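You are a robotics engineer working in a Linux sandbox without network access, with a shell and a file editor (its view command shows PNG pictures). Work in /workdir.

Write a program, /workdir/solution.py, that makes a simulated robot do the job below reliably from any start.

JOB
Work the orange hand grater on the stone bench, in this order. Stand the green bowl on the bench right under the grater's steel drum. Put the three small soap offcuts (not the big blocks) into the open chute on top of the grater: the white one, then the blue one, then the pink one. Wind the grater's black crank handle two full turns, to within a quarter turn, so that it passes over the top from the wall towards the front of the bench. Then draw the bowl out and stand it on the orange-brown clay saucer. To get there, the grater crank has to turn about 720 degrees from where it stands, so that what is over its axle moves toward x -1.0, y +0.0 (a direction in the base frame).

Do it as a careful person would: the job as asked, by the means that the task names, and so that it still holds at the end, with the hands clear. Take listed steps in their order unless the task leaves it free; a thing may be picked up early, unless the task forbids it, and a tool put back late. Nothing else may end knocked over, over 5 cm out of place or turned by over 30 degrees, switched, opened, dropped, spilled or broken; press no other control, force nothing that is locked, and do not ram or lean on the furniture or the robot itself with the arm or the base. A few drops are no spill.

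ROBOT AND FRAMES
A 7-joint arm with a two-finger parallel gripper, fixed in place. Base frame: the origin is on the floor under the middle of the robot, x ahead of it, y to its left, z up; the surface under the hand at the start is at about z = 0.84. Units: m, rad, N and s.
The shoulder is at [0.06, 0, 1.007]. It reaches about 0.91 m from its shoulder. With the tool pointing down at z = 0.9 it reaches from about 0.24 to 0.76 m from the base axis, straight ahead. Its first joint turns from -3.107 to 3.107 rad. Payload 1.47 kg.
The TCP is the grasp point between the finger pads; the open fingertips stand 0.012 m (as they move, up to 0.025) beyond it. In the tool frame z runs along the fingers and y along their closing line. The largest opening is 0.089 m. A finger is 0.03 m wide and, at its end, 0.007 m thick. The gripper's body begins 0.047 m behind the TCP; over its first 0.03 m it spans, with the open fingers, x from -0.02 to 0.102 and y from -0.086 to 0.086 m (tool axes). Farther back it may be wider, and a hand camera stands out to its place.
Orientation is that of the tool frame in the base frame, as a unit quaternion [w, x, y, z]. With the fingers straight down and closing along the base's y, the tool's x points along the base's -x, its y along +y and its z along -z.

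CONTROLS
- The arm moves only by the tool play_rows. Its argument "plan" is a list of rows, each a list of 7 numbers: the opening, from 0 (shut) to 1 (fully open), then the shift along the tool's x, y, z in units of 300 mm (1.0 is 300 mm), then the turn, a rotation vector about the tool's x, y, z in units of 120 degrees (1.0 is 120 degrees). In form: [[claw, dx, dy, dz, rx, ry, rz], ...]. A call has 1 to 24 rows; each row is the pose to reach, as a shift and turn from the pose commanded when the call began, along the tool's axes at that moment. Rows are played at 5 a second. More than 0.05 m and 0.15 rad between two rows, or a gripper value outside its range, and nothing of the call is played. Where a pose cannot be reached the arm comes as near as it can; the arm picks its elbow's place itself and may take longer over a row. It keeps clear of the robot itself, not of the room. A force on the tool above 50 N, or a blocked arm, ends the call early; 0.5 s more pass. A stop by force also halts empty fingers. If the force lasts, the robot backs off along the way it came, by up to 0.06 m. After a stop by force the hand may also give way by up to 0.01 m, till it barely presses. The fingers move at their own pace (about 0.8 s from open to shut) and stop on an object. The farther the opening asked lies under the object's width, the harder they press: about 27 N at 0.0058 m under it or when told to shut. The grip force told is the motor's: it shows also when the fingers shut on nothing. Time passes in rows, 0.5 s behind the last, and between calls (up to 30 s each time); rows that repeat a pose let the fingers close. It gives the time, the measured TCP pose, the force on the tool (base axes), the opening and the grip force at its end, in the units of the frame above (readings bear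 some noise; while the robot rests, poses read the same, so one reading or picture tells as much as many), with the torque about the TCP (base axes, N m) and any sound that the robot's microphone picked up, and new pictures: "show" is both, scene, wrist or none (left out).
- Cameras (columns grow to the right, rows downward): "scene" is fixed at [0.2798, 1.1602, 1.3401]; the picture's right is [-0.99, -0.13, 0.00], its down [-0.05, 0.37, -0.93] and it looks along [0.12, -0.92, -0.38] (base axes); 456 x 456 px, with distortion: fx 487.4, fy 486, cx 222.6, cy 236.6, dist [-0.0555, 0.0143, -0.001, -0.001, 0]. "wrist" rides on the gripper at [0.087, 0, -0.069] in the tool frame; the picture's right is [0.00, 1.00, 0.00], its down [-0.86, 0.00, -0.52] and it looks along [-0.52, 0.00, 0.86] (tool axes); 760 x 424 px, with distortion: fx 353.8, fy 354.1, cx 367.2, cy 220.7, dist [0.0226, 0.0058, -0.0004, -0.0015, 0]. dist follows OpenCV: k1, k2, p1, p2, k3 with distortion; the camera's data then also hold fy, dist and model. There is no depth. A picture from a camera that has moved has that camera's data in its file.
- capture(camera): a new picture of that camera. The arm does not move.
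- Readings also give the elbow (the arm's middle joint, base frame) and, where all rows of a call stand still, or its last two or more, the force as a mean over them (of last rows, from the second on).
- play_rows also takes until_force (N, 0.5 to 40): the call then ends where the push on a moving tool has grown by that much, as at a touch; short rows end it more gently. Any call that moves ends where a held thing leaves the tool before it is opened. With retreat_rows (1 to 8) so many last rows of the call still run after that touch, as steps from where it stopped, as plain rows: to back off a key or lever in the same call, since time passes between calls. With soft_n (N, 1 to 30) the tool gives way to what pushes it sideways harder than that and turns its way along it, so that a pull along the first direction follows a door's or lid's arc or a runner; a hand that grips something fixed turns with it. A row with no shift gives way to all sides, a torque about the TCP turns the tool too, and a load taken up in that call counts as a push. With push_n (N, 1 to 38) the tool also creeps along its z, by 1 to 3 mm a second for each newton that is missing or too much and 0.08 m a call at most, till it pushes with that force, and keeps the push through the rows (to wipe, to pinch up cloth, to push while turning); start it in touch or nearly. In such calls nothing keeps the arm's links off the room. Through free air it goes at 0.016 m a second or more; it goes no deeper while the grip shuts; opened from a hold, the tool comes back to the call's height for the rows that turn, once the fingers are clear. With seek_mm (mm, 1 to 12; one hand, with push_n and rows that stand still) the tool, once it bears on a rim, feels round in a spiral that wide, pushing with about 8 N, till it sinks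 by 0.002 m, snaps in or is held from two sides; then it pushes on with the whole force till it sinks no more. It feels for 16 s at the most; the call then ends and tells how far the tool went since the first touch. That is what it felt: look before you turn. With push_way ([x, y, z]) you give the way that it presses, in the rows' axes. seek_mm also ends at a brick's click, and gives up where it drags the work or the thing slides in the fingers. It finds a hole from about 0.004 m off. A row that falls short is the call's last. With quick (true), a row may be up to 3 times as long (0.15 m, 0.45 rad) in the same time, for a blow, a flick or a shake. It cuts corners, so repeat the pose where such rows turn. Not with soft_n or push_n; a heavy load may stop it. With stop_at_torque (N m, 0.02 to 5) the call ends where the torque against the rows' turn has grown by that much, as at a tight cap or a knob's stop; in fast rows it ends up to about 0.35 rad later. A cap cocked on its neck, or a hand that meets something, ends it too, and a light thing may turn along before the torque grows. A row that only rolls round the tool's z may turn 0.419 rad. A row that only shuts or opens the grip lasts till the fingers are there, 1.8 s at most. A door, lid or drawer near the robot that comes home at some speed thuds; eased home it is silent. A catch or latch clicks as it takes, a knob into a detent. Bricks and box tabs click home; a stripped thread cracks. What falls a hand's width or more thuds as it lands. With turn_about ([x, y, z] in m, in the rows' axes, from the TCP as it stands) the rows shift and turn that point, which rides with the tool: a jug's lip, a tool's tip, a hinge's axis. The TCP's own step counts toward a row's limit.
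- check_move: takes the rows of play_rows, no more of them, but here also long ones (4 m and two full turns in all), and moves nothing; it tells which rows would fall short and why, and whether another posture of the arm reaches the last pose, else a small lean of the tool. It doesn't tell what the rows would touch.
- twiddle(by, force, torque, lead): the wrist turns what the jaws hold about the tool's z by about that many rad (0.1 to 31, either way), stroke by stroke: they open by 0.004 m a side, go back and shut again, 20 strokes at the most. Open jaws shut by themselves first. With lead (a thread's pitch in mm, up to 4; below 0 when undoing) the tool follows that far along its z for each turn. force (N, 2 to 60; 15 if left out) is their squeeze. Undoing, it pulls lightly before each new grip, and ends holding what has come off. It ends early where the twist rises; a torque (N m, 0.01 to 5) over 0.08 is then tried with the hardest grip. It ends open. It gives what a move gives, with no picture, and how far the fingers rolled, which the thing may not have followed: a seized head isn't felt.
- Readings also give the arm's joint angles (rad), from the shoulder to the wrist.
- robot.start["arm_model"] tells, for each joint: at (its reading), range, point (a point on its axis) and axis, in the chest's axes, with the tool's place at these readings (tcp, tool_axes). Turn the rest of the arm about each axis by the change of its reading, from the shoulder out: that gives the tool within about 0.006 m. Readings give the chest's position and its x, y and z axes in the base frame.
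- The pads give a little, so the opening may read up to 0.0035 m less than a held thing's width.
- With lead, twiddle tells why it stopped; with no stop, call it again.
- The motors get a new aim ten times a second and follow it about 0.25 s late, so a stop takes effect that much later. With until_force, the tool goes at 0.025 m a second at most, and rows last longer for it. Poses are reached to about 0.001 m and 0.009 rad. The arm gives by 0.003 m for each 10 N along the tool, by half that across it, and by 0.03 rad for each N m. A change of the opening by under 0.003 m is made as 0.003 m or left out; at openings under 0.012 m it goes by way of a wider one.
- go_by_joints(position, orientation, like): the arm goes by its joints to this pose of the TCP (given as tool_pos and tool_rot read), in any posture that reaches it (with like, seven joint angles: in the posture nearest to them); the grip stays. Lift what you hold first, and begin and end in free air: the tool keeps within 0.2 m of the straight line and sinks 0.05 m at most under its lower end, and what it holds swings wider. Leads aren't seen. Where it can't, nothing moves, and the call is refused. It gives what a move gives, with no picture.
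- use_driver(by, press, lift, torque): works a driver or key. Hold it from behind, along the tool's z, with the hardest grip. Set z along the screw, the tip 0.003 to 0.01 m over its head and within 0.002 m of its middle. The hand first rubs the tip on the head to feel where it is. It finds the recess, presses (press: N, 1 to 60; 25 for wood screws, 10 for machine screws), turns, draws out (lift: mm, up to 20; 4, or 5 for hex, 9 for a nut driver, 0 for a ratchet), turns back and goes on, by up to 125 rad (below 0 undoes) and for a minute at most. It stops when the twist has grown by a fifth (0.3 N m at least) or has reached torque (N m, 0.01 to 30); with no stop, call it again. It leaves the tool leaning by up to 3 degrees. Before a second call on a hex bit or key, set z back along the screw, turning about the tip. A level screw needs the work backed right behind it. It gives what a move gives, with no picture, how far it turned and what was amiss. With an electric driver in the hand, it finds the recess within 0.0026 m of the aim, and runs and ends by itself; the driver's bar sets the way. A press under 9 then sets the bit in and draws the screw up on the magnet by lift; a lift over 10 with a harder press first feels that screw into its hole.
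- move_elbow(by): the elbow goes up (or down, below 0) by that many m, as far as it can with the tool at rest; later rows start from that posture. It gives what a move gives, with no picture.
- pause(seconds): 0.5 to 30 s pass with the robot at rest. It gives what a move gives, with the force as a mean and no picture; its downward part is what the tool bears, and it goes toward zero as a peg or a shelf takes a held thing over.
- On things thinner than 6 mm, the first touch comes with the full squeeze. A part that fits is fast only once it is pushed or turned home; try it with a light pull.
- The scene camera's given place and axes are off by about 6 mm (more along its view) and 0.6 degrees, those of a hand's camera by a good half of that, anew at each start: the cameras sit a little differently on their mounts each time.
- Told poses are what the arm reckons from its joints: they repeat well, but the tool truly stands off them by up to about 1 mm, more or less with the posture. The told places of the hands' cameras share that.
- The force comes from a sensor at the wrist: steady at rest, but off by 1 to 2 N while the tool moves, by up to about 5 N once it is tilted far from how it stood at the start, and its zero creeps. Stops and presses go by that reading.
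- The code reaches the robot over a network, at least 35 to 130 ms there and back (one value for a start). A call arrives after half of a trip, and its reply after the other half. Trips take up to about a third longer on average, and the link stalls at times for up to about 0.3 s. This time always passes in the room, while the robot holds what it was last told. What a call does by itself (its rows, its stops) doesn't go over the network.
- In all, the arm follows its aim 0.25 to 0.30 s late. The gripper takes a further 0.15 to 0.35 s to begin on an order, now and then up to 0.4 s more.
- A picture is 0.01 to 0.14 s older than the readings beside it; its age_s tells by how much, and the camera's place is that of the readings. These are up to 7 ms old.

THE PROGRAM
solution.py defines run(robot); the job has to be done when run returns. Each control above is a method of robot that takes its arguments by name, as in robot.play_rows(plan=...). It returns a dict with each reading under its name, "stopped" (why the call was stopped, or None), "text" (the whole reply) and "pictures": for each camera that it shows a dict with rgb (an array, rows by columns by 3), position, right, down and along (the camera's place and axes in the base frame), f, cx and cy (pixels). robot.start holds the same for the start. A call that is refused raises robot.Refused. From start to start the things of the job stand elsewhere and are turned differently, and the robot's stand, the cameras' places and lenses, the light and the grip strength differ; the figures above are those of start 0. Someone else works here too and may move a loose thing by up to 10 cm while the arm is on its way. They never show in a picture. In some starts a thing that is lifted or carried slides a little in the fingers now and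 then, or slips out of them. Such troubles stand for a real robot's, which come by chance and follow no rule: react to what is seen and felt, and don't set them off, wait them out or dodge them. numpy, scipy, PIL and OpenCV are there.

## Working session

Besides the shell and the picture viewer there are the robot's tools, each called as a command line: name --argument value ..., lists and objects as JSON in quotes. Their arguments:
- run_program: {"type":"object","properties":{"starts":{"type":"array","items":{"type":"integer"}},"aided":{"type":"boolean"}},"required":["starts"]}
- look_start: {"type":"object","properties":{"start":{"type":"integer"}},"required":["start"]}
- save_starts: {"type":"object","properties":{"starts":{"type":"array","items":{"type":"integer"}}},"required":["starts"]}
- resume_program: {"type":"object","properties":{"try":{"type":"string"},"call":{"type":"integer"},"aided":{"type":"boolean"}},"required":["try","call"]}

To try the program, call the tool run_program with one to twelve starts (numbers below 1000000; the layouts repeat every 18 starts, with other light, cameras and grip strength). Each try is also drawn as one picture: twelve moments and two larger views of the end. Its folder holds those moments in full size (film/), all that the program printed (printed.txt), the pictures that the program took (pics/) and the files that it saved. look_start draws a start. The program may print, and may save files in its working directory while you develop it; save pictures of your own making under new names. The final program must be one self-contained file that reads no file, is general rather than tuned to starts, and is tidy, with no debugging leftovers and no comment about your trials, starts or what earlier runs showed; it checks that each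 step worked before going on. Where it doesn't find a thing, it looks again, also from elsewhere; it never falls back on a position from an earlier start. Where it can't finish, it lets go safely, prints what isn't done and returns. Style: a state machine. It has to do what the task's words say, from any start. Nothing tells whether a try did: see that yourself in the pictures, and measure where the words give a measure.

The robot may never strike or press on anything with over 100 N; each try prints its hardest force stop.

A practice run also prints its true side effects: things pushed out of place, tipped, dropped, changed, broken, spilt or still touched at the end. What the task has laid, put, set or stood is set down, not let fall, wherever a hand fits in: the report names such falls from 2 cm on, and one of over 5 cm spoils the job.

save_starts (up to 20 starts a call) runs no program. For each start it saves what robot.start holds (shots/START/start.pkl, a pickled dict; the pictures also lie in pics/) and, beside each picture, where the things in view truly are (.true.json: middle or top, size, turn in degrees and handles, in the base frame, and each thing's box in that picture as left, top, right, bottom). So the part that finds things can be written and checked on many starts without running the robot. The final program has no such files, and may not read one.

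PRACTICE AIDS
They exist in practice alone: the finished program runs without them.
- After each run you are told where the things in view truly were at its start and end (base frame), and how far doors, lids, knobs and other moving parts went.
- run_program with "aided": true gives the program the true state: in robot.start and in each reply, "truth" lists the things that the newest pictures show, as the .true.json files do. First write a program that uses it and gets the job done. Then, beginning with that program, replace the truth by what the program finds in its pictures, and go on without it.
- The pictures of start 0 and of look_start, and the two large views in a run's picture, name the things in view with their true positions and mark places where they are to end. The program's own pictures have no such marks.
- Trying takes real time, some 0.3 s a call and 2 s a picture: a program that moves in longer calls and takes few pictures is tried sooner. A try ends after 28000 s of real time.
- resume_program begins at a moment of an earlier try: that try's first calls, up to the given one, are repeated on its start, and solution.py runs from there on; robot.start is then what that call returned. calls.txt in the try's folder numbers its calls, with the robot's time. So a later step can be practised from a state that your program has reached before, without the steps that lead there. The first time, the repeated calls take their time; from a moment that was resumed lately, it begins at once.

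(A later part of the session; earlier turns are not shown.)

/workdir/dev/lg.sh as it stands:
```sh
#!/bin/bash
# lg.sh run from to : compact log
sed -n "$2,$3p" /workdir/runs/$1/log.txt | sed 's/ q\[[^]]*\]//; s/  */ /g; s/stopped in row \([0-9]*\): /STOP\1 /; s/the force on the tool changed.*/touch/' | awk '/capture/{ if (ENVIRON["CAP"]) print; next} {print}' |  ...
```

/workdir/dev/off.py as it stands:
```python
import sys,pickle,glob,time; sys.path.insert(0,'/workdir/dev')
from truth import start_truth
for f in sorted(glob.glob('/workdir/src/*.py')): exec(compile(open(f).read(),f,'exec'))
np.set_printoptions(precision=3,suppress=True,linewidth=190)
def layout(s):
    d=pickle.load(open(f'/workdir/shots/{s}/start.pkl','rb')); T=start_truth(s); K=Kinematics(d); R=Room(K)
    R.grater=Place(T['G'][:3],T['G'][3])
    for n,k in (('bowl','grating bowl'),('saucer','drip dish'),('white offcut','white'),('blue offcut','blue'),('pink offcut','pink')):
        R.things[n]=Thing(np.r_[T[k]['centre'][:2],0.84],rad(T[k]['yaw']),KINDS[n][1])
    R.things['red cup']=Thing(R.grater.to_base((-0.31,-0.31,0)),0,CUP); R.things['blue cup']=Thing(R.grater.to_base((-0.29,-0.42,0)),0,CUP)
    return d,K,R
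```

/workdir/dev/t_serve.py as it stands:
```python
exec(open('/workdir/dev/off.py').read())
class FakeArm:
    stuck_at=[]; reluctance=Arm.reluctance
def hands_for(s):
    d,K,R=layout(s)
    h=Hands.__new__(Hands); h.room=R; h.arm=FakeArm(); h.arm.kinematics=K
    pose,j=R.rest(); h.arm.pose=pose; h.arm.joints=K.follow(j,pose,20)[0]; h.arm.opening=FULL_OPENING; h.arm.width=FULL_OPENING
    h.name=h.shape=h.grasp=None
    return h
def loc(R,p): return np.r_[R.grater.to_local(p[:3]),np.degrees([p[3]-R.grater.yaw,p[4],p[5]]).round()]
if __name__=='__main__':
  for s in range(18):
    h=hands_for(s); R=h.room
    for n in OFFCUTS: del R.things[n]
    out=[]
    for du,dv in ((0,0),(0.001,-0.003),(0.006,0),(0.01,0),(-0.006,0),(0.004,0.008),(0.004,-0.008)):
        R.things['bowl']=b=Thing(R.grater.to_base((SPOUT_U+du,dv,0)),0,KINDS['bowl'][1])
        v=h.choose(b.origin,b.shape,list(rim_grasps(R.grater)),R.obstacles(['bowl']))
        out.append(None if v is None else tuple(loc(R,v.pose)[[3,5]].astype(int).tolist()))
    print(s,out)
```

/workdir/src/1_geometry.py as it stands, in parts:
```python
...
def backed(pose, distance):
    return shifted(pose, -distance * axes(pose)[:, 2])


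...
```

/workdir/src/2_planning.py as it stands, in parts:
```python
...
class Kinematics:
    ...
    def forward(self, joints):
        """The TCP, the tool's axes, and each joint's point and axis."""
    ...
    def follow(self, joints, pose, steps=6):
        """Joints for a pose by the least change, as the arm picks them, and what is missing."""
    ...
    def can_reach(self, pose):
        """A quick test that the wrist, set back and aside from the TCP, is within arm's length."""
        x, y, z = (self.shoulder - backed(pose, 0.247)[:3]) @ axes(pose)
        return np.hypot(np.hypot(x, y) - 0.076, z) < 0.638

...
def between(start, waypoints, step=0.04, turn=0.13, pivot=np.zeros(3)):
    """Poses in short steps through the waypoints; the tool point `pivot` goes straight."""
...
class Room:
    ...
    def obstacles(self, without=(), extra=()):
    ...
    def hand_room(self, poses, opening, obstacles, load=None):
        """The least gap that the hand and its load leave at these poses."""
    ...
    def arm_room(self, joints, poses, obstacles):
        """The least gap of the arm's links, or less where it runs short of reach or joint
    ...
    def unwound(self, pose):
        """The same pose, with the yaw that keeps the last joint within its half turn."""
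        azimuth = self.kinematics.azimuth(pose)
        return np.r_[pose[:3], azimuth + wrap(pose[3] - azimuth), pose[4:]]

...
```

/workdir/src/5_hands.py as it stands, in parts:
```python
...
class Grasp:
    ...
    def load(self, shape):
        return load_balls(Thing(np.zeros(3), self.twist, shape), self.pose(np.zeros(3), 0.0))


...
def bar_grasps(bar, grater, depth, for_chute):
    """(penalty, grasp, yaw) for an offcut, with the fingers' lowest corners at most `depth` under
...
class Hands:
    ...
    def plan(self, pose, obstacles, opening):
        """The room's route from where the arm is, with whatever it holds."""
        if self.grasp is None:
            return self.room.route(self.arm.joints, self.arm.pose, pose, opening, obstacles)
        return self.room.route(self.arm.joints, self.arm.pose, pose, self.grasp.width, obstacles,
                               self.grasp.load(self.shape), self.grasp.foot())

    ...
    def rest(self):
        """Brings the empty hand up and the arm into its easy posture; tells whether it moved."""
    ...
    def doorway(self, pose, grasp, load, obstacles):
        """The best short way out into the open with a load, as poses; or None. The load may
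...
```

run_program --starts '[50,52,71,61,69,58]' --aided true

```text
start 50: the program ran to its end; ended at 427 s after 222 calls; force stops 0; side effects: none; picture: runs/020_start50/film.png
truly, at the start (base frame, m): grating bowl middle [0.354, 0.231, 0.87], turned -121.0 degrees; grater bowl spot top [0.646, 0.17, 0.84], turned 90.0 degrees; soap offcut middle [0.518, 0.294, 0.848], turned -143.0 degrees; grater chute top [0.676, 0.17, 1.089], turned 90.0 degrees; soap offcut middle [0.451, 0.0, 0.849], turned -130.0 degrees; soap offcut middle [0.482, 0.102, 0.851], turned 173.0 degrees; grater crank middle [0.68, 0.162, 1.04], turned to -0.0 degrees (shut 0.0, open 360.0); drip dish middle [0.404, 0.554, 0.847], turned -36.0 degrees
truly, at the end (base frame, m): grating bowl middle [0.402, 0.555, 0.874], turned -117.0 degrees; grater bowl spot top [0.646, 0.17, 0.84], turned 90.0 degrees; soap offcut middle [0.665, 0.135, 1.096], turned 180.0 degrees; soap offcut middle [0.665, 0.169, 1.097], turned -180.0 degrees; grater crank middle [0.68, 0.162, 1.04], turned to 719.2 degrees (shut 0.0, open 360.0); drip dish middle [0.404, 0.554, 0.847], turned -36.0 degrees; doser gate lever middle [0.659, -0.115, 1.092], turned to -0.0 degrees (shut 0.0, open 60.0); powder pot middle [0.366, -0.14, 0.88], turned 90.0 degrees
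truly, parts that move: grater crank turns from 0 (shut) to 360 (open) degrees: -0 at the start, -0 to 719.2 on the way, 719.2 at the end; doser gate lever turns from 0 (shut) to 60 (open) degrees: -0 at the start, -0 to -0 on the way, -0 at the end; doser lever turns from 0 (shut) to 46 (open) degrees: -0 at the start, -0 to -0 on the way, -0 at the end; soap press lever turns from 0 (shut) to 82 (open) degrees: -0 at the start, -0 to -0 on the way, -0 at the end; melter valve turns from 0 (shut) to 90 (open) degrees: 0 at the start, 0 to 0 on the way, 0 at the end; right soap bench drawer slides from 0 (shut) to 321 (open) mm: 0 at the start, 0 to 0 on the way, 0 at the end; middle soap bench drawer slides from 0 (shut) to 321 (open) mm: 0 at the start, 0 to 0 on the way, 0 at the end
The job is done.

start 52: the program ran to its end; ended at 465 s after 228 calls; force stops 0; side effects: none; picture: runs/020_start52/film.png
truly, at the start (base frame, m): grating bowl middle [0.367, 0.336, 0.87], turned -163.0 degrees; grater bowl spot top [0.596, 0.22, 0.84], turned 90.0 degrees; soap offcut middle [0.515, 0.302, 0.848], turned 4.0 degrees; soap offcut middle [0.324, 0.169, 0.849], turned -171.0 degrees; soap offcut middle [0.397, 0.15, 0.851], turned -107.0 degrees; grater crank middle [0.63, 0.212, 1.04], turned to -0.0 degrees (shut 0.0, open 360.0); drip dish middle [0.314, 0.636, 0.847], turned 119.0 degrees; doser gate lever middle [0.609, -0.065, 1.092], turned to -0.0 degrees (shut 0.0, open 60.0); doser lever middle [0.693, -0.182, 1.203], turned to -0.0 degrees (shut 0.0, open 46.0); powder pot middle [0.316, -0.09, 0.88], turned 90.0 degrees
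truly, at the end (base frame, m): grating bowl middle [0.309, 0.635, 0.874], turned -167.0 degrees; grater bowl spot top [0.596, 0.22, 0.84], turned 90.0 degrees; soap offcut middle [0.615, 0.186, 1.096], turned 180.0 degrees; soap offcut middle [0.615, 0.221, 1.097], turned 180.0 degrees; grater crank middle [0.63, 0.212, 1.04], turned to 719.4 degrees (shut 0.0, open 360.0); drip dish middle [0.314, 0.636, 0.847], turned 119.0 degrees; doser gate lever middle [0.609, -0.065, 1.092], turned to -0.0 degrees (shut 0.0, open 60.0); powder pot middle [0.316, -0.09, 0.88], turned 90.0 degrees
truly, parts that move: grater crank turns from 0 (shut) to 360 (open) degrees: -0 at the start, -0.1 to 719.4 on the way, 719.4 at the end; doser gate lever turns from 0 (shut) to 60 (open) degrees: -0 at the start, -0 to -0 on the way, -0 at the end; doser lever turns from 0 (shut) to 46 (open) degrees: -0 at the start, -0 to -0 on the way, -0 at the end; soap press lever turns from 0 (shut) to 82 (open) degrees: -0 at the start, -0 to -0 on the way, -0 at the end; melter valve turns from 0 (shut) to 90 (open) degrees: 0 at the start, 0 to 0 on the way, 0 at the end; right soap bench drawer slides from 0 (shut) to 321 (open) mm: 0 at the start, 0 to 0 on the way, 0 at the end; middle soap bench drawer slides from 0 (shut) to 321 (open) mm: 0 at the start, 0 to 0 on the way, 0 at the end
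The job is done.

start 71: the program ran to its end; ended at 226 s after 83 calls; force stops 0; side effects: none; picture: runs/020_start71/film.png
truly, at the start (base frame, m): grating bowl middle [0.264, -0.115, 0.87], turned -41.0 degrees; grater bowl spot top [0.506, -0.266, 0.84], turned 45.0 degrees; soap offcut middle [0.711, -0.168, 0.848], turned 114.0 degrees; grater chute top [0.527, -0.287, 1.089], turned 45.0 degrees; soap offcut middle [0.167, -0.347, 0.849], turned -103.0 degrees; soap offcut middle [0.161, -0.441, 0.851], turned -51.0 degrees; grater crank middle [0.525, -0.296, 1.04], turned to -0.0 degrees (shut 0.0, open 360.0); drip dish middle [0.473, 0.029, 0.847], turned 29.0 degrees; doser gate lever middle [0.314, -0.476, 1.092], turned to -0.0 degrees (shut 0.0, open 60.0); doser lever middle [0.29, -0.618, 1.203], turned to -0.0 degrees (shut 0.0, open 46.0)
truly, at the end (base frame, m): grating bowl middle [0.264, -0.115, 0.87], turned -41.0 degrees; grater bowl spot top [0.506, -0.266, 0.84], turned 45.0 degrees; soap offcut middle [0.711, -0.168, 0.848], turned 114.0 degrees; soap offcut middle [0.167, -0.347, 0.849], turned -103.0 degrees; soap offcut middle [0.161, -0.441, 0.851], turned -51.0 degrees; grater crank middle [0.525, -0.296, 1.04], turned to -0.0 degrees (shut 0.0, open 360.0); drip dish middle [0.473, 0.029, 0.847], turned 29.0 degrees
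truly, parts that move: grater crank turns from 0 (shut) to 360 (open) degrees: -0 at the start, -0 to -0 on the way, -0 at the end; doser gate lever turns from 0 (shut) to 60 (open) degrees: -0 at the start, -0 to -0 on the way, -0 at the end; doser lever turns from 0 (shut) to 46 (open) degrees: -0 at the start, -0 to -0 on the way, -0 at the end; soap press lever turns from 0 (shut) to 82 (open) degrees: -0 at the start, -0 to -0 on the way, -0 at the end; melter valve turns from 0 (shut) to 90 (open) degrees: 0 at the start, 0 to 0 on the way, 0 at the end
make_room: the hand doesn't fit round the white offcut
make_room: the hand doesn't fit round the white offcut
make_room: the hand doesn't fit round the white offcut
make_room: the hand doesn't fit round the white offcut
make_room: the hand doesn't fit round the white offcut
make_room: the hand doesn't fit round the white offcut
make_room: the hand doesn't fit round the white offcut
make_room: the hand doesn't fit round the white offcut
make_room: the hand doesn't fit round the white offcut
make_room: the hand doesn't fit round the white offcut
make_room: the hand doesn't fit round the white offcut
make_room: the hand doesn't fit round the white offcut
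make_room: the hand doesn't fit round the white offcut
make_room: the hand doesn't fit round the white offcut
make_room: the hand doesn't fit round the white offcut
make_room: the hand doesn't fit round the white offcut
make_room: the hand doesn't fit round the white offcut
make_room: the hand doesn't fit round the white offcut
make_room: the hand doesn't fit round the white offcut
make_room: the hand doesn't fit round the white offcut
Not done: the bowl under the drum; the white offcut into the chute; the blue offcut into the chute; the pink offcut into the chute; two turns of the crank; the bowl onto the saucer

start 61: the program ran to its end; ended at 449 s after 227 calls; force stops 0; side effects: none; picture: runs/020_start61/film.png
truly, at the start (base frame, m): grating bowl middle [0.429, -0.146, 0.87], turned 78.0 degrees; grater bowl spot top [0.542, -0.301, 0.84], turned 45.0 degrees; soap offcut middle [0.607, -0.084, 0.848], turned -52.0 degrees; grater chute top [0.563, -0.323, 1.089], turned 45.0 degrees; soap offcut middle [0.266, -0.314, 0.849], turned 153.0 degrees; soap offcut middle [0.308, -0.067, 0.851], turned 128.0 degrees; grater crank middle [0.56, -0.331, 1.04], turned to -0.0 degrees (shut 0.0, open 360.0); drip dish middle [0.533, 0.027, 0.847], turned -138.0 degrees; doser gate lever middle [0.349, -0.512, 1.092], turned to -0.0 degrees (shut 0.0, open 60.0); doser lever middle [0.325, -0.654, 1.203], turned to -0.0 degrees (shut 0.0, open 46.0); powder pot middle [0.124, -0.322, 0.88], turned 45.0 degrees
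truly, at the end (base frame, m): grating bowl middle [0.53, 0.028, 0.874], turned 108.0 degrees; grater bowl spot top [0.542, -0.301, 0.84], turned 45.0 degrees; soap offcut middle [0.531, -0.339, 1.096], turned 135.0 degrees; soap offcut middle [0.555, -0.315, 1.097], turned 135.0 degrees; grater crank middle [0.56, -0.331, 1.04], turned to 719.7 degrees (shut 0.0, open 360.0); drip dish middle [0.533, 0.027, 0.847], turned -138.0 degrees; doser gate lever middle [0.349, -0.512, 1.092], turned to -0.0 degrees (shut 0.0, open 60.0)
truly, parts that move: grater crank turns from 0 (shut) to 360 (open) degrees: -0 at the start, -0 to 719.7 on the way, 719.7 at the end; doser gate lever turns from 0 (shut) to 60 (open) degrees: -0 at the start, -0 to -0 on the way, -0 at the end; doser lever turns from 0 (shut) to 46 (open) degrees: -0 at the start, -0 to -0 on the way, -0 at the end; soap press lever turns from 0 (shut) to 82 (open) degrees: -0 at the start, -0 to -0 on the way, -0 at the end; melter valve turns from 0 (shut) to 90 (open) degrees: 0 at the start, 0 to 0 on the way, 0 at the end; right soap bench drawer slides from 0 (shut) to 321 (open) mm: 0 at the start, 0 to 0 on the way, 0 at the end; middle soap bench drawer slides from 0 (shut) to 321 (open) mm: 0 at the start, 0 to 0 on the way, 0 at the end
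The job is done.

start 69: the program ran to its end; ended at 507 s after 253 calls; force stops 0; side effects: none; picture: runs/020_start69/film.png
truly, at the start (base frame, m): grating bowl middle [0.414, 0.203, 0.87], turned 139.0 degrees; grater bowl spot top [0.646, 0.27, 0.84], turned 90.0 degrees; soap offcut middle [0.49, 0.559, 0.848], turned -135.0 degrees; grater chute top [0.676, 0.27, 1.089], turned 90.0 degrees; soap offcut middle [0.447, 0.016, 0.849], turned -9.0 degrees; soap offcut middle [0.63, -0.122, 0.851], turned -155.0 degrees; grater crank middle [0.68, 0.262, 1.04], turned to -0.0 degrees (shut 0.0, open 360.0); drip dish middle [0.39, 0.42, 0.847], turned -73.0 degrees
truly, at the end (base frame, m): grating bowl middle [0.386, 0.421, 0.874], turned 142.0 degrees; grater bowl spot top [0.646, 0.27, 0.84], turned 90.0 degrees; soap offcut middle [0.665, 0.236, 1.096], turned 0.0 degrees; soap offcut middle [0.665, 0.271, 1.097], turned -180.0 degrees; grater crank middle [0.68, 0.262, 1.04], turned to 719.5 degrees (shut 0.0, open 360.0); drip dish middle [0.39, 0.42, 0.847], turned -73.0 degrees; doser gate lever middle [0.659, -0.015, 1.092], turned to -0.0 degrees (shut 0.0, open 60.0); powder pot middle [0.366, -0.04, 0.88], turned 90.0 degrees
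truly, parts that move: grater crank turns from 0 (shut) to 360 (open) degrees: -0 at the start, -0 to 719.5 on the way, 719.5 at the end; doser gate lever turns from 0 (shut) to 60 (open) degrees: -0 at the start, -0 to -0 on the way, -0 at the end; doser lever turns from 0 (shut) to 46 (open) degrees: -0 at the start, -0 to -0 on the way, -0 at the end; soap press lever turns from 0 (shut) to 82 (open) degrees: -0 at the start, -0 to -0 on the way, -0 at the end; melter valve turns from 0 (shut) to 90 (open) degrees: 0 at the start, 0 to 0 on the way, 0 at the end; right soap bench drawer slides from 0 (shut) to 321 (open) mm: 0 at the start, 0 to 0 on the way, 0 at the end; clay filter tap turns from 0 (shut) to 90 (open) degrees: 0 at the start, 0 to 0 on the way, 0 at the end
The job is done.

start 58: the program ran to its end; ended at 771 s after 400 calls; force stops 0; side effects: none; picture: runs/020_start58/film.png
truly, at the start (base frame, m): grating bowl middle [0.418, -0.3, 0.87], turned -16.0 degrees; grater bowl spot top [0.27, -0.596, 0.84], turned 0.0 degrees; soap offcut middle [0.372, -0.549, 0.848], turned -53.0 degrees; grater chute top [0.27, -0.626, 1.089], turned 0.0 degrees; soap offcut middle [0.218, -0.411, 0.849], turned 174.0 degrees; soap offcut middle [-0.005, -0.466, 0.851], turned 153.0 degrees; grater crank middle [0.262, -0.63, 1.04], turned to -0.0 degrees (shut 0.0, open 360.0); drip dish middle [0.659, -0.309, 0.847], turned -153.0 degrees; doser gate lever middle [-0.015, -0.609, 1.092], turned to -0.0 degrees (shut 0.0, open 60.0)
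truly, at the end (base frame, m): grating bowl middle [0.657, -0.305, 0.874], turned -21.0 degrees; grater bowl spot top [0.27, -0.596, 0.84], turned 0.0 degrees; grater crank middle [0.262, -0.63, 1.04], turned to 719.1 degrees (shut 0.0, open 360.0); drip dish middle [0.659, -0.309, 0.847], turned -153.0 degrees; doser gate lever middle [-0.015, -0.609, 1.092], turned to -0.0 degrees (shut 0.0, open 60.0); powder pot middle [-0.04, -0.316, 0.88], turned 0.0 degrees
truly, parts that move: grater crank turns from 0 (shut) to 360 (open) degrees: -0 at the start, -0 to 719.1 on the way, 719.1 at the end; doser gate lever turns from 0 (shut) to 60 (open) degrees: -0 at the start, -0 to -0 on the way, -0 at the end; doser lever turns from 0 (shut) to 46 (open) degrees: -0 at the start, -0 to -0 on the way, -0 at the end; soap press lever turns from 0 (shut) to 82 (open) degrees: -0 at the start, -0 to -0 on the way, -0 at the end; melter valve turns from 0 (shut) to 90 (open) degrees: 0 at the start, 0 to 0 on the way, 0 at the end; right soap bench drawer slides from 0 (shut) to 321 (open) mm: 0 at the start, 0 to 0 on the way, 0 at the end; middle soap bench drawer slides from 0 (shut) to 321 (open) mm: 0 at the start, 0 to 0 on the way, 0 at the end
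feed: the fingers didn't close on the white offcut as they should
feed: stopped in row 21: the held thing left the tool; the commanded pose is now the measured one
feed: stopped in row 3: the held thing left the tool; the commanded pose is now the measured one
feed: stopped in row 20: the held thing left the tool; the commanded pose is now the measured one
feed: stopped in row 6: the held thing left the tool; the commanded pose is now the measured one
The job is done.
```

```bash
cd /workdir && dev/lg.sh 020_start58 40 330 | grep -v "see \(bowl\|saucer\)" | cut -c1-140 | head -230; grep "see white" runs/020_start71/log.txt | head -8; grep "grater err" runs/020_*/log.txt
```

```text
 see white offcut [-0.079 0.101 0. ] yaw 38 s1.00 h0.016 err 2.0
#18 t31 n8 [-0.284 0.256 0.301 25. 43. -0. ] w0.0888 F[0.4 0. 0.2] 
 see white offcut [-0.079 0.103 0. ] yaw 39 s1.00 h0.016 err 1.2
#20 t36 n13 [ -0.254 -0.256 0.344 -10. 39. 1. ] w0.0888 F[ 0.6 -0.1 -0.2] 
 see pink offcut [-0.16 -0.276 0. ] yaw 63 s1.00 h0.022 err 1.1
 see white offcut [-0.078 0.098 0. ] yaw 40 s0.84 h0.016 err 4.6
== make_room
== choose
== rest
#22 t39 n7 [-0.314 -0.099 0.42 19. 20. -0. ] w0.0888 F[ 0.5 -0.1 -0.3] 
== choose
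== shift_offcut white offcut
== pick white offcut
== rest
 see pink offcut [-0.161 -0.274 0. ] yaw 63 s1.00 h0.022 err 1.5
 see blue offcut [-0.216 -0.053 0. ] yaw 84 s1.00 h0.019 err 1.6
== choose
 visit [-0.081 0.101 0.031 39. 25. 0. ] open 0.058 door [-0.141 0.101 0.056] 0.5s
#24 t44 n2 [-0.314 -0.099 0.419 19. 20. -0. ] w0.0580 F[ 0.2 0. -0.3] 
== travel
#25 t47 n11 [-0.112 0.077 0.113 39. 25. 0. ] w0.0580 F[ 0.3 -0.1 -0.2] 
 see white offcut [-0.077 0.102 0. ] yaw 37 s1.00 h0.016 err 0.5
#27 t49 n2 [-0.096 0.09 0.072 38. 25. 0. ] w0.0580 F[ 0.2 -0.1 -0.3] 
#28 t52 n12 [-0.08 0.099 0.031 37. 25. 0. ] w0.0580 F[ 0. -0.1 -0.1] 6.0 
#29 t55 n2 [-0.08 0.099 0.031 37. 25. 0. ] w0.0340 F[0.2 0. 1.5] 
#30 t57 n8 [-0.14 0.1 0.055 37. 25. -0. ] w0.0340 F[ 0.3 -0.1 -0.4] 
== put_aside
== choose
 visit [-0.193 0.058 0.031 37. 25. 0. ] open 0.058 door [-0.193 0.058 0.056] 0.1s
== travel
#31 t58 n3 [-0.194 0.058 0.057 37. 25. 0. ] w0.0340 F[ 0.2 0.2 -0.3] 
== set_down
#32 t60 n3 [-0.192 0.059 0.045 37. 25. 0. ] w0.0340 F[ 0.3 0. -0.5] 6.0 
#33 t62 n14 [-0.192 0.059 0.035 37. 25. 0. ] w0.0340 F[0.4 0. 0.4] 3.0 STOP8 touch
#34 t63 n2 [-0.192 0.059 0.035 37. 25. 0. ] w0.0580 F[ 0.4 0.3 -0.2] 
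#35 t64 n4 [-0.203 0.05 0.062 37. 25. 0. ] w0.0580 F[ 0.4 0. -0.3] 
#36 t65 n2 [-0.224 0.035 0.112 37. 25. 0. ] w0.0580 F[ 0.6 0.1 -0.1] 
== choose
 visit [-0.216 -0.049 0.027 84. 0. 0. ] open 0.058 door [-0.216 -0.049 0.052] 0.1s
== choose
 visit [-0.16 -0.271 0.03 63. 0. 0. ] open 0.058 door [-0.16 -0.271 0.055] 0.1s
== place_bowl
== pick_bowl
== pick bowl
== rest
#37 t68 n9 [-0.315 -0.099 0.421 20. 20. -0. ] w0.0580 F[ 0.3 0.1 -0.8] 
 see pink offcut [-0.161 -0.274 0. ] yaw 63 s1.00 h0.022 err 1.3
 see blue offcut [-0.216 -0.053 0. ] yaw 84 s1.00 h0.019 err 1.5
 see white offcut [-0.19 0.059 0. ] yaw 38 s1.00 h0.016 err 1.9
== choose
 visit [ -0.398 0.146 0.064 90. 0. -19. ] open 0.027 door [-0.398 0.146 0.089] 0.3s
#39 t72 n2 [-0.315 -0.099 0.421 20. 20. -0. ] w0.0268 F[ 0.4 -0.1 -0.2] 
== travel
#40 t75 n15 [ -0.427 0.146 0.149 90. -0. -19. ] w0.0268 F[0.6 0.2 0.1] 
 see blue offcut [-0.218 -0.053 0. ] yaw 83 s0.80 h0.019 err 3.5
 see white offcut [-0.193 0.06 0. ] yaw 36 s0.75 h0.016 err 3.5
#42 t78 n2 [ -0.415 0.147 0.105 90. 0. -19. ] w0.0268 F[ 0.5 0. -0.2] 
#43 t80 n12 [ -0.399 0.148 0.064 90. 0. -19. ] w0.0268 F[0.4 0.2 0. ] 6.0 
#44 t82 n2 [ -0.399 0.148 0.064 90. 0. -19. ] w0.0060 F[0.4 0.1 0. ] 
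#45 t83 n3 [ -0.4 0.147 0.088 90. 0. -19. ] w0.0060 F[ 0.4 0.2 -0.6] 
== choose
 visit [ -0.104 -0. 0.062 90. 0. -19. ] open 0.027 door [-0.164 -0. 0.087] 0.1s
== travel
#46 t87 n14 [ -0.164 -0.001 0.087 90. -0. -19. ] w0.0056 F[ 0.3 0.1 -0.7] 
== set_down
#47 t90 n13 [ -0.104 0.001 0.076 90. 0. -19. ] w0.0056 F[ 0.4 0.1 -0.5] 6.0 
#48 t92 n14 [ -0.104 0. 0.063 90. 0. -19. ] w0.0056 F[0.4 0.3 0.3] 3.0 STOP9 touch
#49 t94 n2 [ -0.104 0. 0.063 90. 0. -19. ] w0.0268 F[0.2 0. 0. ] 
#50 t95 n3 [ -0.114 -0. 0.092 90. 0. -19. ] w0.0268 F[ 0.3 0.2 -0.2] 
#51 t96 n2 [ -0.134 0. 0.147 90. 0. -19. ] w0.0268 F[ 0.3 0. -0.4] 
== bowl_is_placed 0.01
 see blue offcut [-0.213 -0.052 0. ] yaw 82 s1.00 h0.019 err 1.9
 see white offcut [-0.187 0.06 0. ] yaw 38 s0.88 h0.016 err 2.7
== feed
== pick white offcut
== rest
#53 t100 n15 [-0.316 -0.101 0.419 19. 21. -0. ] w0.0268 F[-0.3 -0.3 -0.6] 
#54 go_by_joints {'position': [0.16920749789634543, -0.3113709538535033, 1.26], 'orientation': [0.10041348761749563, 0.803459146406046, -0.5
 see pink offcut [-0.162 -0.274 0. ] yaw 64 s1.00 h0.022 err 1.6
 see blue offcut [-0.216 -0.053 0. ] yaw 84 s1.00 h0.019 err 1.7
 see white offcut [-0.19 0.058 0. ] yaw 38 s1.00 h0.016 err 2.3
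== choose
 visit [-0.187 0.061 0.027 38. 0. 0. ] open 0.058 door [-0.187 0.061 0.052] 0.1s
== travel
#56 t106 n10 [-0.188 0.061 0.116 38. 0. 0. ] w0.0268 F[ 0.5 -0.1 0.1] 
#57 t108 n2 [-0.188 0.061 0.117 38. 0. 0. ] w0.0580 F[ 0.3 -0.1 0.1] 
 see white offcut [-0.19 0.059 0. ] yaw 37 s1.00 h0.016 err 1.3
#59 t110 n2 [-0.187 0.062 0.073 37. -0. 0. ] w0.0580 F[0.4 0. 0.3] 
#60 t113 n12 [-0.186 0.061 0.027 37. -0. 0. ] w0.0580 F[ 0.3 -0.1 0. ] 6.0 
#61 t115 n2 [-0.186 0.061 0.027 37. -0. 0. ] w0.0000 F[0.4 0. 0.2] 
#62 t116 n2 [-0.186 0.061 0.027 37. -0. 0. ] w0.0576 F[ 0.3 -0.1 0.2] 
!! pick Trouble("the fingers didn't close on the white offcut as they should")
!! feed Trouble("the fingers didn't close on the white offcut as they should")
== get_clear
#63 t120 n16 [-0.187 0.061 0.107 37. -0. 0. ] w0.0576 F[ 0.3 0. -0.1] 12.0 
== feed
== look_in_chute white offcut
#64 t124 n17 [-0.039 0.001 0.334 0. 32. 0. ] w0.0576 F[0.4 0. 0. ] 
#65 t126 n2 [-0.039 0.001 0.334 0. 32. 0. ] w0.0888 F[0.3 0.1 0.2] 
#67 t127 n2 [-0.058 0. 0.334 0. 43. -0. ] w0.0888 F[0.3 0.1 0.1] 
#69 t128 n4 [-0.078 -0.028 0.362 20. 51. 0. ] w0.0888 F[0.7 0.1 0.1] 
 v None
== pick white offcut
== rest
#71 t130 n7 [-0.315 -0.101 0.421 20. 20. -0. ] w0.0888 F[ 0.4 -0.2 -0.4] 
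 see pink offcut [-0.161 -0.274 0. ] yaw 63 s1.00 h0.022 err 1.5
 see blue offcut [-0.216 -0.053 0. ] yaw 84 s1.00 h0.019 err 1.6
== survey
== rest
#73 t134 n4 [-0.232 -0.001 0.438 0. 25. 0. ] w0.0888 F[ 0.5 -0.1 -0.3] 
 see pink offcut [-0.161 -0.274 0. ] yaw 62 s0.98 h0.022 err 1.0
 see blue offcut [-0.216 -0.052 0. ] yaw 84 s1.00 h0.019 err 0.6
 see white offcut [-0.127 0.107 0. ] yaw 38 s1.00 h0.016 err 1.5
== choose
 visit [-0.123 0.11 0.027 38. 0. 0. ] open 0.058 door [-0.123 0.11 0.052] 0.1s
#75 t139 n2 [-0.232 -0.001 0.437 0. 25. 0. ] w0.0576 F[ 0.6 0.1 -0.1] 
== travel
#76 t142 n9 [-0.121 0.109 0.118 38. 0. -0. ] w0.0576 F[0.3 0. 0.1] 
 see white offcut [-0.127 0.108 0. ] yaw 36 s1.00 h0.016 err 1.4
 see blue offcut [-0.213 -0.051 0. ] yaw 85 s0.76 h0.019 err 2.2
#78 t144 n2 [-0.123 0.111 0.071 36. -0. -0. ] w0.0576 F[ 0.3 -0.2 0.2] 
#79 t148 n12 [-0.124 0.11 0.025 36. 0. 0. ] w0.0576 F[ 0.4 -0.2 -0.1] 6.0 
#80 t150 n2 [-0.124 0.11 0.026 36. 0. 0. ] w0.0340 F[ 0.4 -0.1 0. ] 
#81 t151 n3 [-0.124 0.11 0.052 36. 0. -0. ] w0.0340 F[ 0. -0.3 -0.5] 
== drop_in_chute 0.017
== travel
#82 t158 n22 [-0.052 0.13 0.328 -0. 30. -0. ] w0.0000 F[ 0.4 -0.3 0.1] STOP21 the held thing left the tool; the commanded pose is 
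!! travel Trouble('STOP21 the held thing left the tool; the commanded pose is now the measured one')
!! drop_in_chute Trouble('STOP21 the held thing left the tool; the commanded pose is now the measured one')
!! feed Trouble('STOP21 the held thing left the tool; the commanded pose is now the measured one')
== get_clear
#83 t159 n2 [-0.052 0.13 0.328 -0. 30. -0. ] w0.0000 F[0.6 0.1 0. ] 
#84 t160 n2 [-0.052 0.13 0.328 -0. 30. -0. ] w0.0576 F[0.5 0. 0. ] 
#85 t164 n16 [-0.092 0.13 0.397 -0. 30. -0. ] w0.0576 F[ 0.5 0. -0.1] 12.0 
== feed
== look_in_chute white offcut
#86 t166 n4 [-0.038 -0. 0.334 -0. 31. -0. ] w0.0576 F[ 0.9 -0.2 -0.1] 
#87 t167 n2 [-0.039 -0. 0.334 -0. 31. 0. ] w0.0884 F[0.4 0.1 0. ] 
#89 t168 n2 [-0.059 0. 0.335 0. 44. -0. ] w0.0884 F[ 0.4 0. -0.1] 
#91 t170 n4 [-0.077 -0.029 0.361 20. 51. -0. ] w0.0884 F[ 0.6 0.2 -0.4] 
 v None
== pick white offcut
== rest
#93 t172 n7 [-0.315 -0.1 0.421 19. 20. 0. ] w0.0884 F[ 0.2 0. -0.6] 
 see pink offcut [-0.161 -0.274 0. ] yaw 63 s1.00 h0.022 err 1.4
 see blue offcut [-0.216 -0.053 0. ] yaw 84 s1.00 h0.019 err 1.4
 see white offcut [-0.411 -0.114 0. ] yaw 20 s0.96 h0.05 err 453.1
== choose
 visit [-0.407 -0.113 0.055 20. 0. 0. ] open 0.04 door [-0.407 -0.113 0.08 ] 0.1s
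#95 t177 n2 [-0.315 -0.1 0.421 19. 20. 0. ] w0.0400 F[ 0.4 -0.1 0.2] 
== travel
#96 t179 n8 [-0.407 -0.113 0.144 20. 0. 0. ] w0.0400 F[ 0.6 -0.1 0.1] 
== survey
== rest
#98 t184 n8 [-0.315 -0.1 0.421 20. 20. -0. ] w0.0400 F[ 0.5 -0.1 -0.2] 
#99 go_by_joints {'position': [0.16920749789634543, -0.3113709538535033, 1.26], 'orientation': [0.10041348761749563, 0.803459146406046, -0.5
#100 t186 n4 [-0.234 0.001 0.438 0. 25. 0. ] w0.0400 F[ 0.6 0. -0.2] 
#101 t188 n2 [-0.234 0.001 0.437 0. 25. 0. ] w0.0884 F[ 0.6 -0.2 0. ] 
 see pink offcut [-0.161 -0.274 0. ] yaw 61 s0.98 h0.022 err 1.1
 see blue offcut [-0.216 -0.052 0. ] yaw 84 s1.00 h0.019 err 0.5
 see white offcut [-0.028 0.123 0. ] yaw 5 s0.99 h0.016 err 2.7
== choose
== rest
#103 t193 n4 [-0.315 -0.101 0.419 19. 20. 0. ] w0.0884 F[ 0.1 -0.2 0. ] 
== choose
!! pick OutOfReach("the hand doesn't fit round the white offcut")
== make_room
== choose
== rest
== shift_offcut white offcut
== pick white offcut
== rest
 see pink offcut [-0.162 -0.275 0. ] yaw 62 s1.00 h0.022 err 1.5
 see blue offcut [-0.216 -0.053 0. ] yaw 84 s1.00 h0.019 err 1.8
 see white offcut [-0.41 -0.115 0. ] yaw 20 s0.83 h0.05 err 453.1
== choose
 visit [ -0.031 0.125 0.031 -27. 25. 0. ] open 0.062 door [-0.031 0.125 0.056] 1.6s
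#105 t199 n2 [-0.315 -0.101 0.419 19. 20. -0. ] w0.0616 F[0.4 0. 0. ] 
== travel
#106 t204 n15 [ -0.065 0.141 0.113 -27. 25. -0. ] w0.0616 F[0.4 0.2 0. ] 
 see white offcut [-0.026 0.123 0. ] yaw 2 s1.00 h0.016 err 1.5
#108 t207 n2 [ -0.046 0.135 0.071 -30. 25. 0. ] w0.0616 F[ 0.5 0. -0.1] 
#109 t210 n12 [ -0.03 0.125 0.031 -30. 25. 0. ] w0.0616 F[0.4 0. 0. ] 6.0 
#110 t212 n2 [ -0.03 0.126 0.033 -30. 25. 0. ] w0.0340 F[1.3 0.4 2.8] 
#111 t213 n3 [ -0.029 0.125 0.056 -29. 25. -0. ] w0.0340 F[ 0.5 0. -0.2] 
== put_aside
== choose
 visit [ -0.173 0.122 0.031 -29. 25. 0. ] open 0.062 door [-0.173 0.122 0.056] 0.1s
== travel
#112 t214 n6 [ -0.173 0.121 0.056 -29. 25. -0. ] w0.0340 F[ 0.2 0.1 -0.5] 
== set_down
#113 t216 n2 [ -0.173 0.123 0.046 -29. 25. 0. ] w0.0340 F[ 0.4 0.1 -0.3] 6.0 
#114 t218 n14 [ -0.173 0.122 0.033 -29. 25. 0. ] w0.0340 F[0.6 0.5 0.5] 3.0 STOP10 touch
#115 t220 n2 [ -0.173 0.122 0.033 -29. 25. 0. ] w0.0620 F[0.4 0.2 0.2] 
#116 t221 n3 [ -0.184 0.128 0.06 -29. 25. 0. ] w0.0620 F[0.4 0.1 0.1] 
#117 t222 n2 [ -0.206 0.14 0.112 -29. 25. 0. ] w0.0620 F[ 0.3 -0.2 -0.2] 
== choose
 visit [-0.216 -0.049 0.027 84. 0. 0. ] open 0.058 door [-0.216 -0.049 0.052] 0.1s
== choose
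 visit [-0.16 -0.271 0.03 62. 0. 0. ] open 0.058 door [-0.16 -0.271 0.055] 0.1s
== place_bowl
== feed
== pick white offcut
== rest
#118 t225 n11 [-0.316 -0.098 0.42 20. 20. -0. ] w0.0620 F[ 0.3 -0.3 -0.1] 
 see pink offcut [-0.161 -0.275 0. ] yaw 63 s1.00 h0.022 err 1.5
 see blue offcut [-0.216 -0.053 0. ] yaw 84 s1.00 h0.019 err 1.7
 see white offcut [-0.167 0.117 0. ] yaw -29 s1.00 h0.016 err 1.8
== choose
 visit [ -0.164 0.115 0.027 -29. 0. 0. ] open 0.058 door [-0.164 0.115 0.052] 0.1s
#120 t229 n2 [-0.316 -0.099 0.421 19. 20. -0. ] w0.0580 F[ 0.1 0.1 -0.1] 
== travel
#121 t233 n11 [ -0.164 0.115 0.118 -29. -0. -0. ] w0.0580 F[ 0.1 0. -0.1] 
 see white offcut [-0.168 0.118 0. ] yaw -30 s1.00 h0.016 err 1.1
 see blue offcut [-0.215 -0.051 0. ] yaw 80 s0.80 h0.019 err 0.6
#123 t236 n2 [ -0.163 0.116 0.071 -30. -0. -0. ] w0.0580 F[ 0.2 -0.1 -0.1] 
#124 t238 n11 [ -0.165 0.117 0.027 -30. 0. 0. ] w0.0580 F[-0.1 0.1 0.1] 6.0 
#125 t240 n2 [ -0.165 0.117 0.027 -30. 0. 0. ] w0.0340 F[-0.1 0.1 0. ] 
#126 t241 n3 [ -0.164 0.116 0.053 -29. -0. -0. ] w0.0000 F[ 0.1 0.1 -0.1] STOP3 the held thing left the tool; the commanded pose is 
!! pick Trouble('STOP3 the held thing left the tool; the commanded pose is now the measured one')
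!! feed Trouble('STOP3 the held thing left the tool; the commanded pose is now the measured one')
== get_clear
#127 t242 n2 [ -0.164 0.116 0.053 -29. -0. -0. ] w0.0000 F[0.2 0. 0. ] 
#128 t244 n2 [ -0.164 0.116 0.053 -29. -0. -0. ] w0.0580 F[ 0.2 0.2 -0.1] 
#129 t248 n16 [ -0.164 0.116 0.133 -29. -0. -0. ] w0.0580 F[ 0.1 0. -0.2] 12.0 
== feed
== look_in_chute white offcut
#130 t251 n14 [-0.038 -0. 0.335 0. 31. 0. ] w0.0580 F[0. 0.6 0.3] 
#131 t253 n2 [-0.039 -0. 0.334 -0. 31. 0. ] w0.0888 F[ 0.2 0. -0.3] 
#133 t254 n2 [-0.058 0. 0.332 -0. 43. -0. ] w0.0888 F[0. 0.2 0.1] 
   see white offcut [0.045 0.217 0.   ] yaw -19 s1.00 h0.016 err 3.2
   see white offcut [0.044 0.216 0.   ] yaw -18 s0.95 h0.016 err 2.4
   see white offcut [0.045 0.215 0.   ] yaw -19 s0.99 h0.016 err 1.1
   see white offcut [0.043 0.213 0.   ] yaw -20 s0.96 h0.016 err 1.3
   see white offcut [0.041 0.213 0.   ] yaw -20 s1.00 h0.016 err 3.1
runs/020_start50/log.txt:   grater err [-5.38  -1.211 -0.326] 0.25 0.765625
runs/020_start50/log.txt:   grater err [-0.374  0.067 -0.103] -0.17 0.703125
runs/020_start52/log.txt:   grater err [-1.403 -1.417 -0.331] 0.22 0.6875
runs/020_start52/log.txt:   grater err [-0.77  -0.665 -0.311] 0.18 0.69921875
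runs/020_start58/log.txt:   grater err [-0.694  1.125 -0.446] 0.09 0.671875
runs/020_start58/log.txt:   grater err [-0.378  0.74   0.072] -0.08 0.703125
runs/020_start61/log.txt:   grater err [ 1.897  5.681 -0.173] -0.59 0.765625
runs/020_start61/log.txt:   grater err [-1.819  0.274  0.189] 0.01 0.7109375
runs/020_start69/log.txt:   grater err [-1.262 -3.733 -0.14 ] 0.19 0.640625
runs/020_start69/log.txt:   grater err [-0.943 -1.759 -0.232] 0.04 0.7239583333333334
runs/020_start71/log.txt:   grater err [ 2.581 -1.355 -0.093] -0.94 0.671875
runs/020_start71/log.txt:   grater err [ 0.46  -1.173  0.668] -0.51 0.7109375
```

View /workdir/runs/020_start58/film.png

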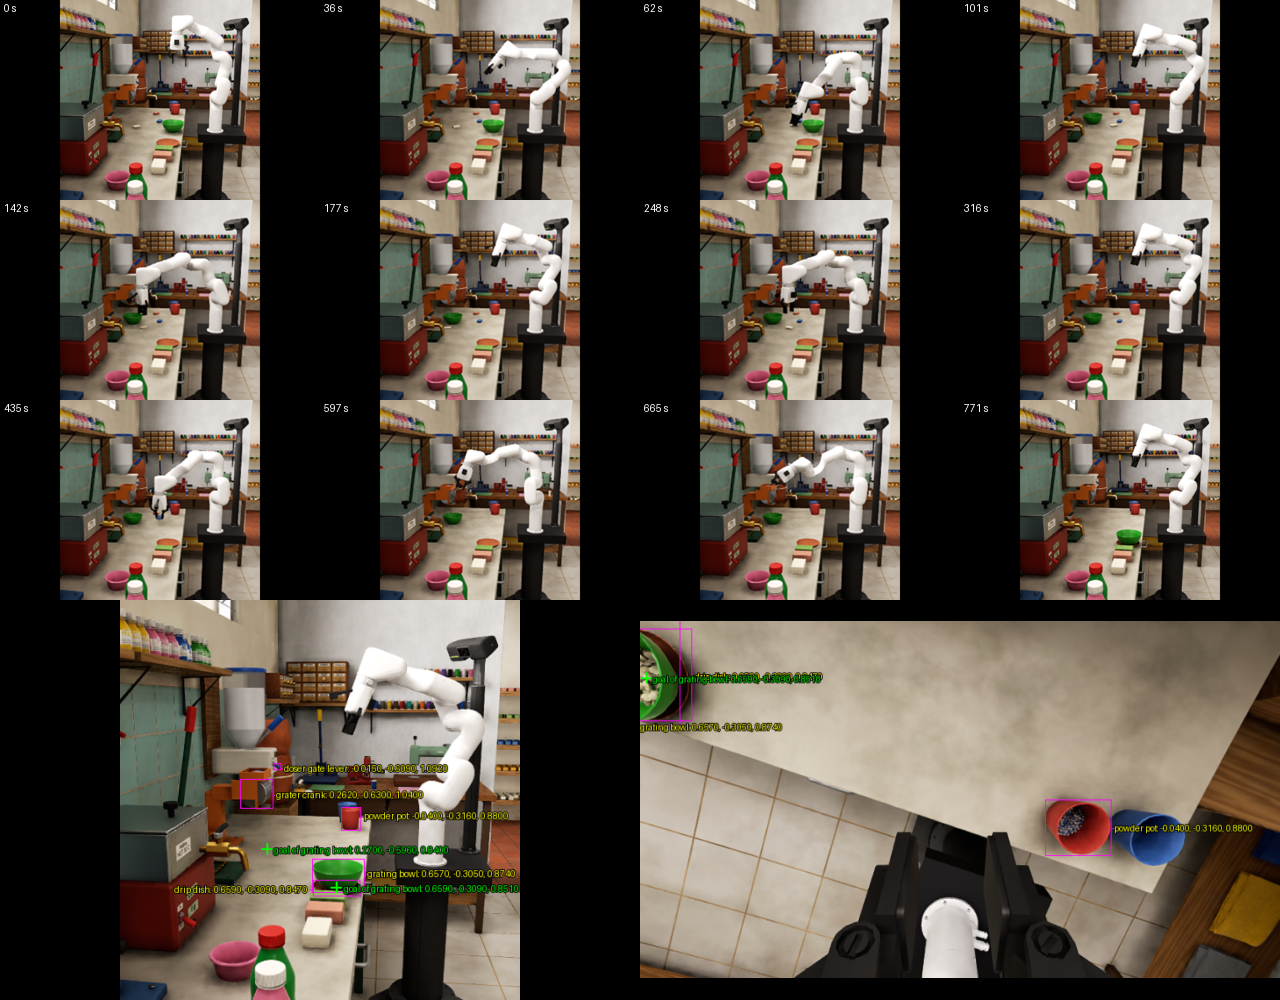

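```bash
cd /workdir && cat > dev/t_c53.py <<'E'
exec(open('/workdir/dev/t_serve.py').read().split("if __name__")[0])
h=hands_for(17); R=h.room; K=R.kinematics
ob=R.obstacles(['white offcut'])
t=R.things['white offcut']
for sw in (-1.2,-0.9,-0.6,-0.3,0,0.3,0.6):
  pose,j=R.rest(); j=j+sw*np.array([-1,0,1,0,0.7,0,-0.9])
  h.arm.joints=K.follow(j,pose,30)[0]; print(sw,j,h.arm.joints,'elbow',K.forward(h.arm.joints)[2][3])
  for pen,g,yaw in bar_grasps(t,R.grater,0.02,False):
    pose=R.unwound(g.pose(t.origin,yaw)); line=between(backed(pose,0.09),[pose],0.01)
    gap=R.hand_room(line,g.opening,ob)
    if not K.can_reach(line[0]) or gap<0.002 or g.opening<0.07: continue
    door=h.doorway(pose,g,g.load(t.shape),ob)
    way=[backed(pose,0.09),pose,*door]
    g2,_,j=h.plan(way[0],ob,g.opening)
    print('    ',loc(R,pose)[3:5],round(gap,3),round(g2,3),round(R.arm_room(j,between(way[0],way[1:]),ob)[0],3),j)
E
python dev/t_c53.py | cut -c1-200
```

```text
-1.2 [ 0.662 -0.6   -1.2    1.83  -0.84   1.56   1.08 ] [ 0.674 -0.821 -0.486  1.783 -0.62   1.796  0.581] elbow [-0.067 -0.133  1.241]
     [87.  0.] 0.005 0.005 -0.043 [ 2.454 -1.007 -2.082  0.879 -0.829  1.593 -0.685]
     [-93.   0.] 0.006 0.006 0.024 [ 0.018  0.856 -0.565  0.909  0.418  1.47   1.988]
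     [87. 12.] 0.006 0.006 -0.072 [ 2.11  -1.01  -1.843  1.224 -0.829  1.369 -0.646]
     [87. 12.] 0.006 0.006 -0.067 [ 2.108 -0.897 -1.988  1.275 -0.665  1.289 -0.717]
-0.9 [ 0.362 -0.6   -0.9    1.83  -0.63   1.56   0.81 ] [ 0.504 -0.762 -0.451  1.797 -0.524  1.727  0.493] elbow [-0.076 -0.101  1.252]
     [87.  0.] 0.005 0.005 -0.034 [ 2.509 -0.935 -2.285  0.893 -0.654  1.532 -0.736]
     [-93.   0.] 0.006 0.006 0.019 [-0.048  0.827 -0.415  0.915  0.304  1.449  2.032]
     [87. 12.] 0.006 0.006 -0.067 [ 2.169 -0.878 -2.057  1.242 -0.616  1.278 -0.73 ]
     [87. 12.] 0.006 0.006 -0.063 [ 2.185 -0.788 -2.184  1.29  -0.48   1.224 -0.801]
-0.6 [ 0.062 -0.6   -0.6    1.83  -0.42   1.56   0.54 ] [ 0.221 -0.685 -0.358  1.814 -0.371  1.644  0.349] elbow [-0.08  -0.05   1.265]
     [87.  0.] 0.005 0.005 0.029 [ 0.067  0.884 -0.682  0.903  0.511  1.492 -1.187]
     [-93.   0.] 0.006 0.006 0.01 [-0.171  0.799 -0.161  0.922  0.116  1.428  2.108]
     [87. 12.] 0.006 0.007 -0.008 [ 0.203  0.784 -0.898  1.225  0.805  1.358 -1.415]
     [87. 12.] 0.006 0.011 -0.017 [ 0.219  0.775 -0.932  1.261  0.819  1.359 -1.446]
-0.3 [-0.238 -0.6   -0.3    1.83  -0.21   1.56   0.27 ] [-0.143 -0.624 -0.199  1.827 -0.188  1.583  0.178] elbow [-0.069  0.008  1.275]
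     [87.  0.] 0.005 0.005 0.016 [-0.094  0.813 -0.318  0.919  0.231  1.438 -1.08 ]
     [-93.   0.] 0.006 0.006 0.0 [-0.341  0.8    0.177  0.921 -0.128  1.429  2.209]
     [87. 12.] 0.006 0.007 -0.017 [-0.013  0.658 -0.495  1.25   0.514  1.244 -1.293]
     [87. 12.] 0.006 0.011 -0.027 [-0.002  0.639 -0.524  1.286  0.526  1.238 -1.321]
0 [-0.538 -0.6    0.     1.83   0.     1.56   0.   ] [-0.538 -0.602  0.     1.831  0.     1.563  0.   ] elbow [-0.045  0.063  1.278]
     [87.  0.] 0.005 0.005 0.003 [-0.287  0.795  0.07   0.923 -0.05   1.425 -0.964]
     [-93.   0.] 0.006 0.006 -0.02 [-0.522  0.855  0.564  0.909 -0.418  1.47   2.324]
     [87. 12.] 0.006 0.007 -0.032 [-0.291  0.606 -0.068  1.265  0.241  1.181 -1.16 ]
     [87. 12.] 0.006 0.01 -0.039 [-0.289  0.583 -0.091  1.303  0.257  1.173 -1.187]
0.3 [-0.838 -0.6    0.3    1.83   0.21   1.56  -0.27 ] [-0.932 -0.624  0.199  1.827  0.188  1.583 -0.177] elbow [-0.009  0.11   1.275]
     [87.  0.] 0.005 0.005 -0.013 [-0.468  0.831  0.442  0.915 -0.324  1.452 -0.853]
     [-93.   0.] 0.006 0.006 0.027 [-2.995 -0.957  2.222  0.887  0.708  1.55   1.89 ]
     [87. 12.] 0.006 0.007 -0.048 [-0.566  0.627  0.34   1.27  -0.019  1.163 -1.024]
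     [87. 12.] 0.006 0.009 -0.053 [-0.503  0.589  0.215  1.308  0.07   1.154 -1.087]
0.6 [-1.138 -0.6    0.6    1.83   0.42   1.56  -0.54 ] [-1.296 -0.685  0.359  1.813  0.371  1.644 -0.349] elbow [0.038 0.147 1.265]
     [87.  0.] 0.005 0.005 -0.03 [-0.602  0.907  0.767  0.899 -0.579  1.51  -0.76 ]
     [-93.   0.] 0.006 0.006 0.029 [-2.916 -1.114  1.825  0.859  1.065  1.688  1.804]
     [87. 12.] 0.006 0.007 -0.06 [-0.797  0.712  0.712  1.264 -0.289  1.188 -0.885]
     [87. 12.] 0.006 0.008 -0.057 [-0.728  0.642  0.551  1.306 -0.154  1.159 -0.968]
```

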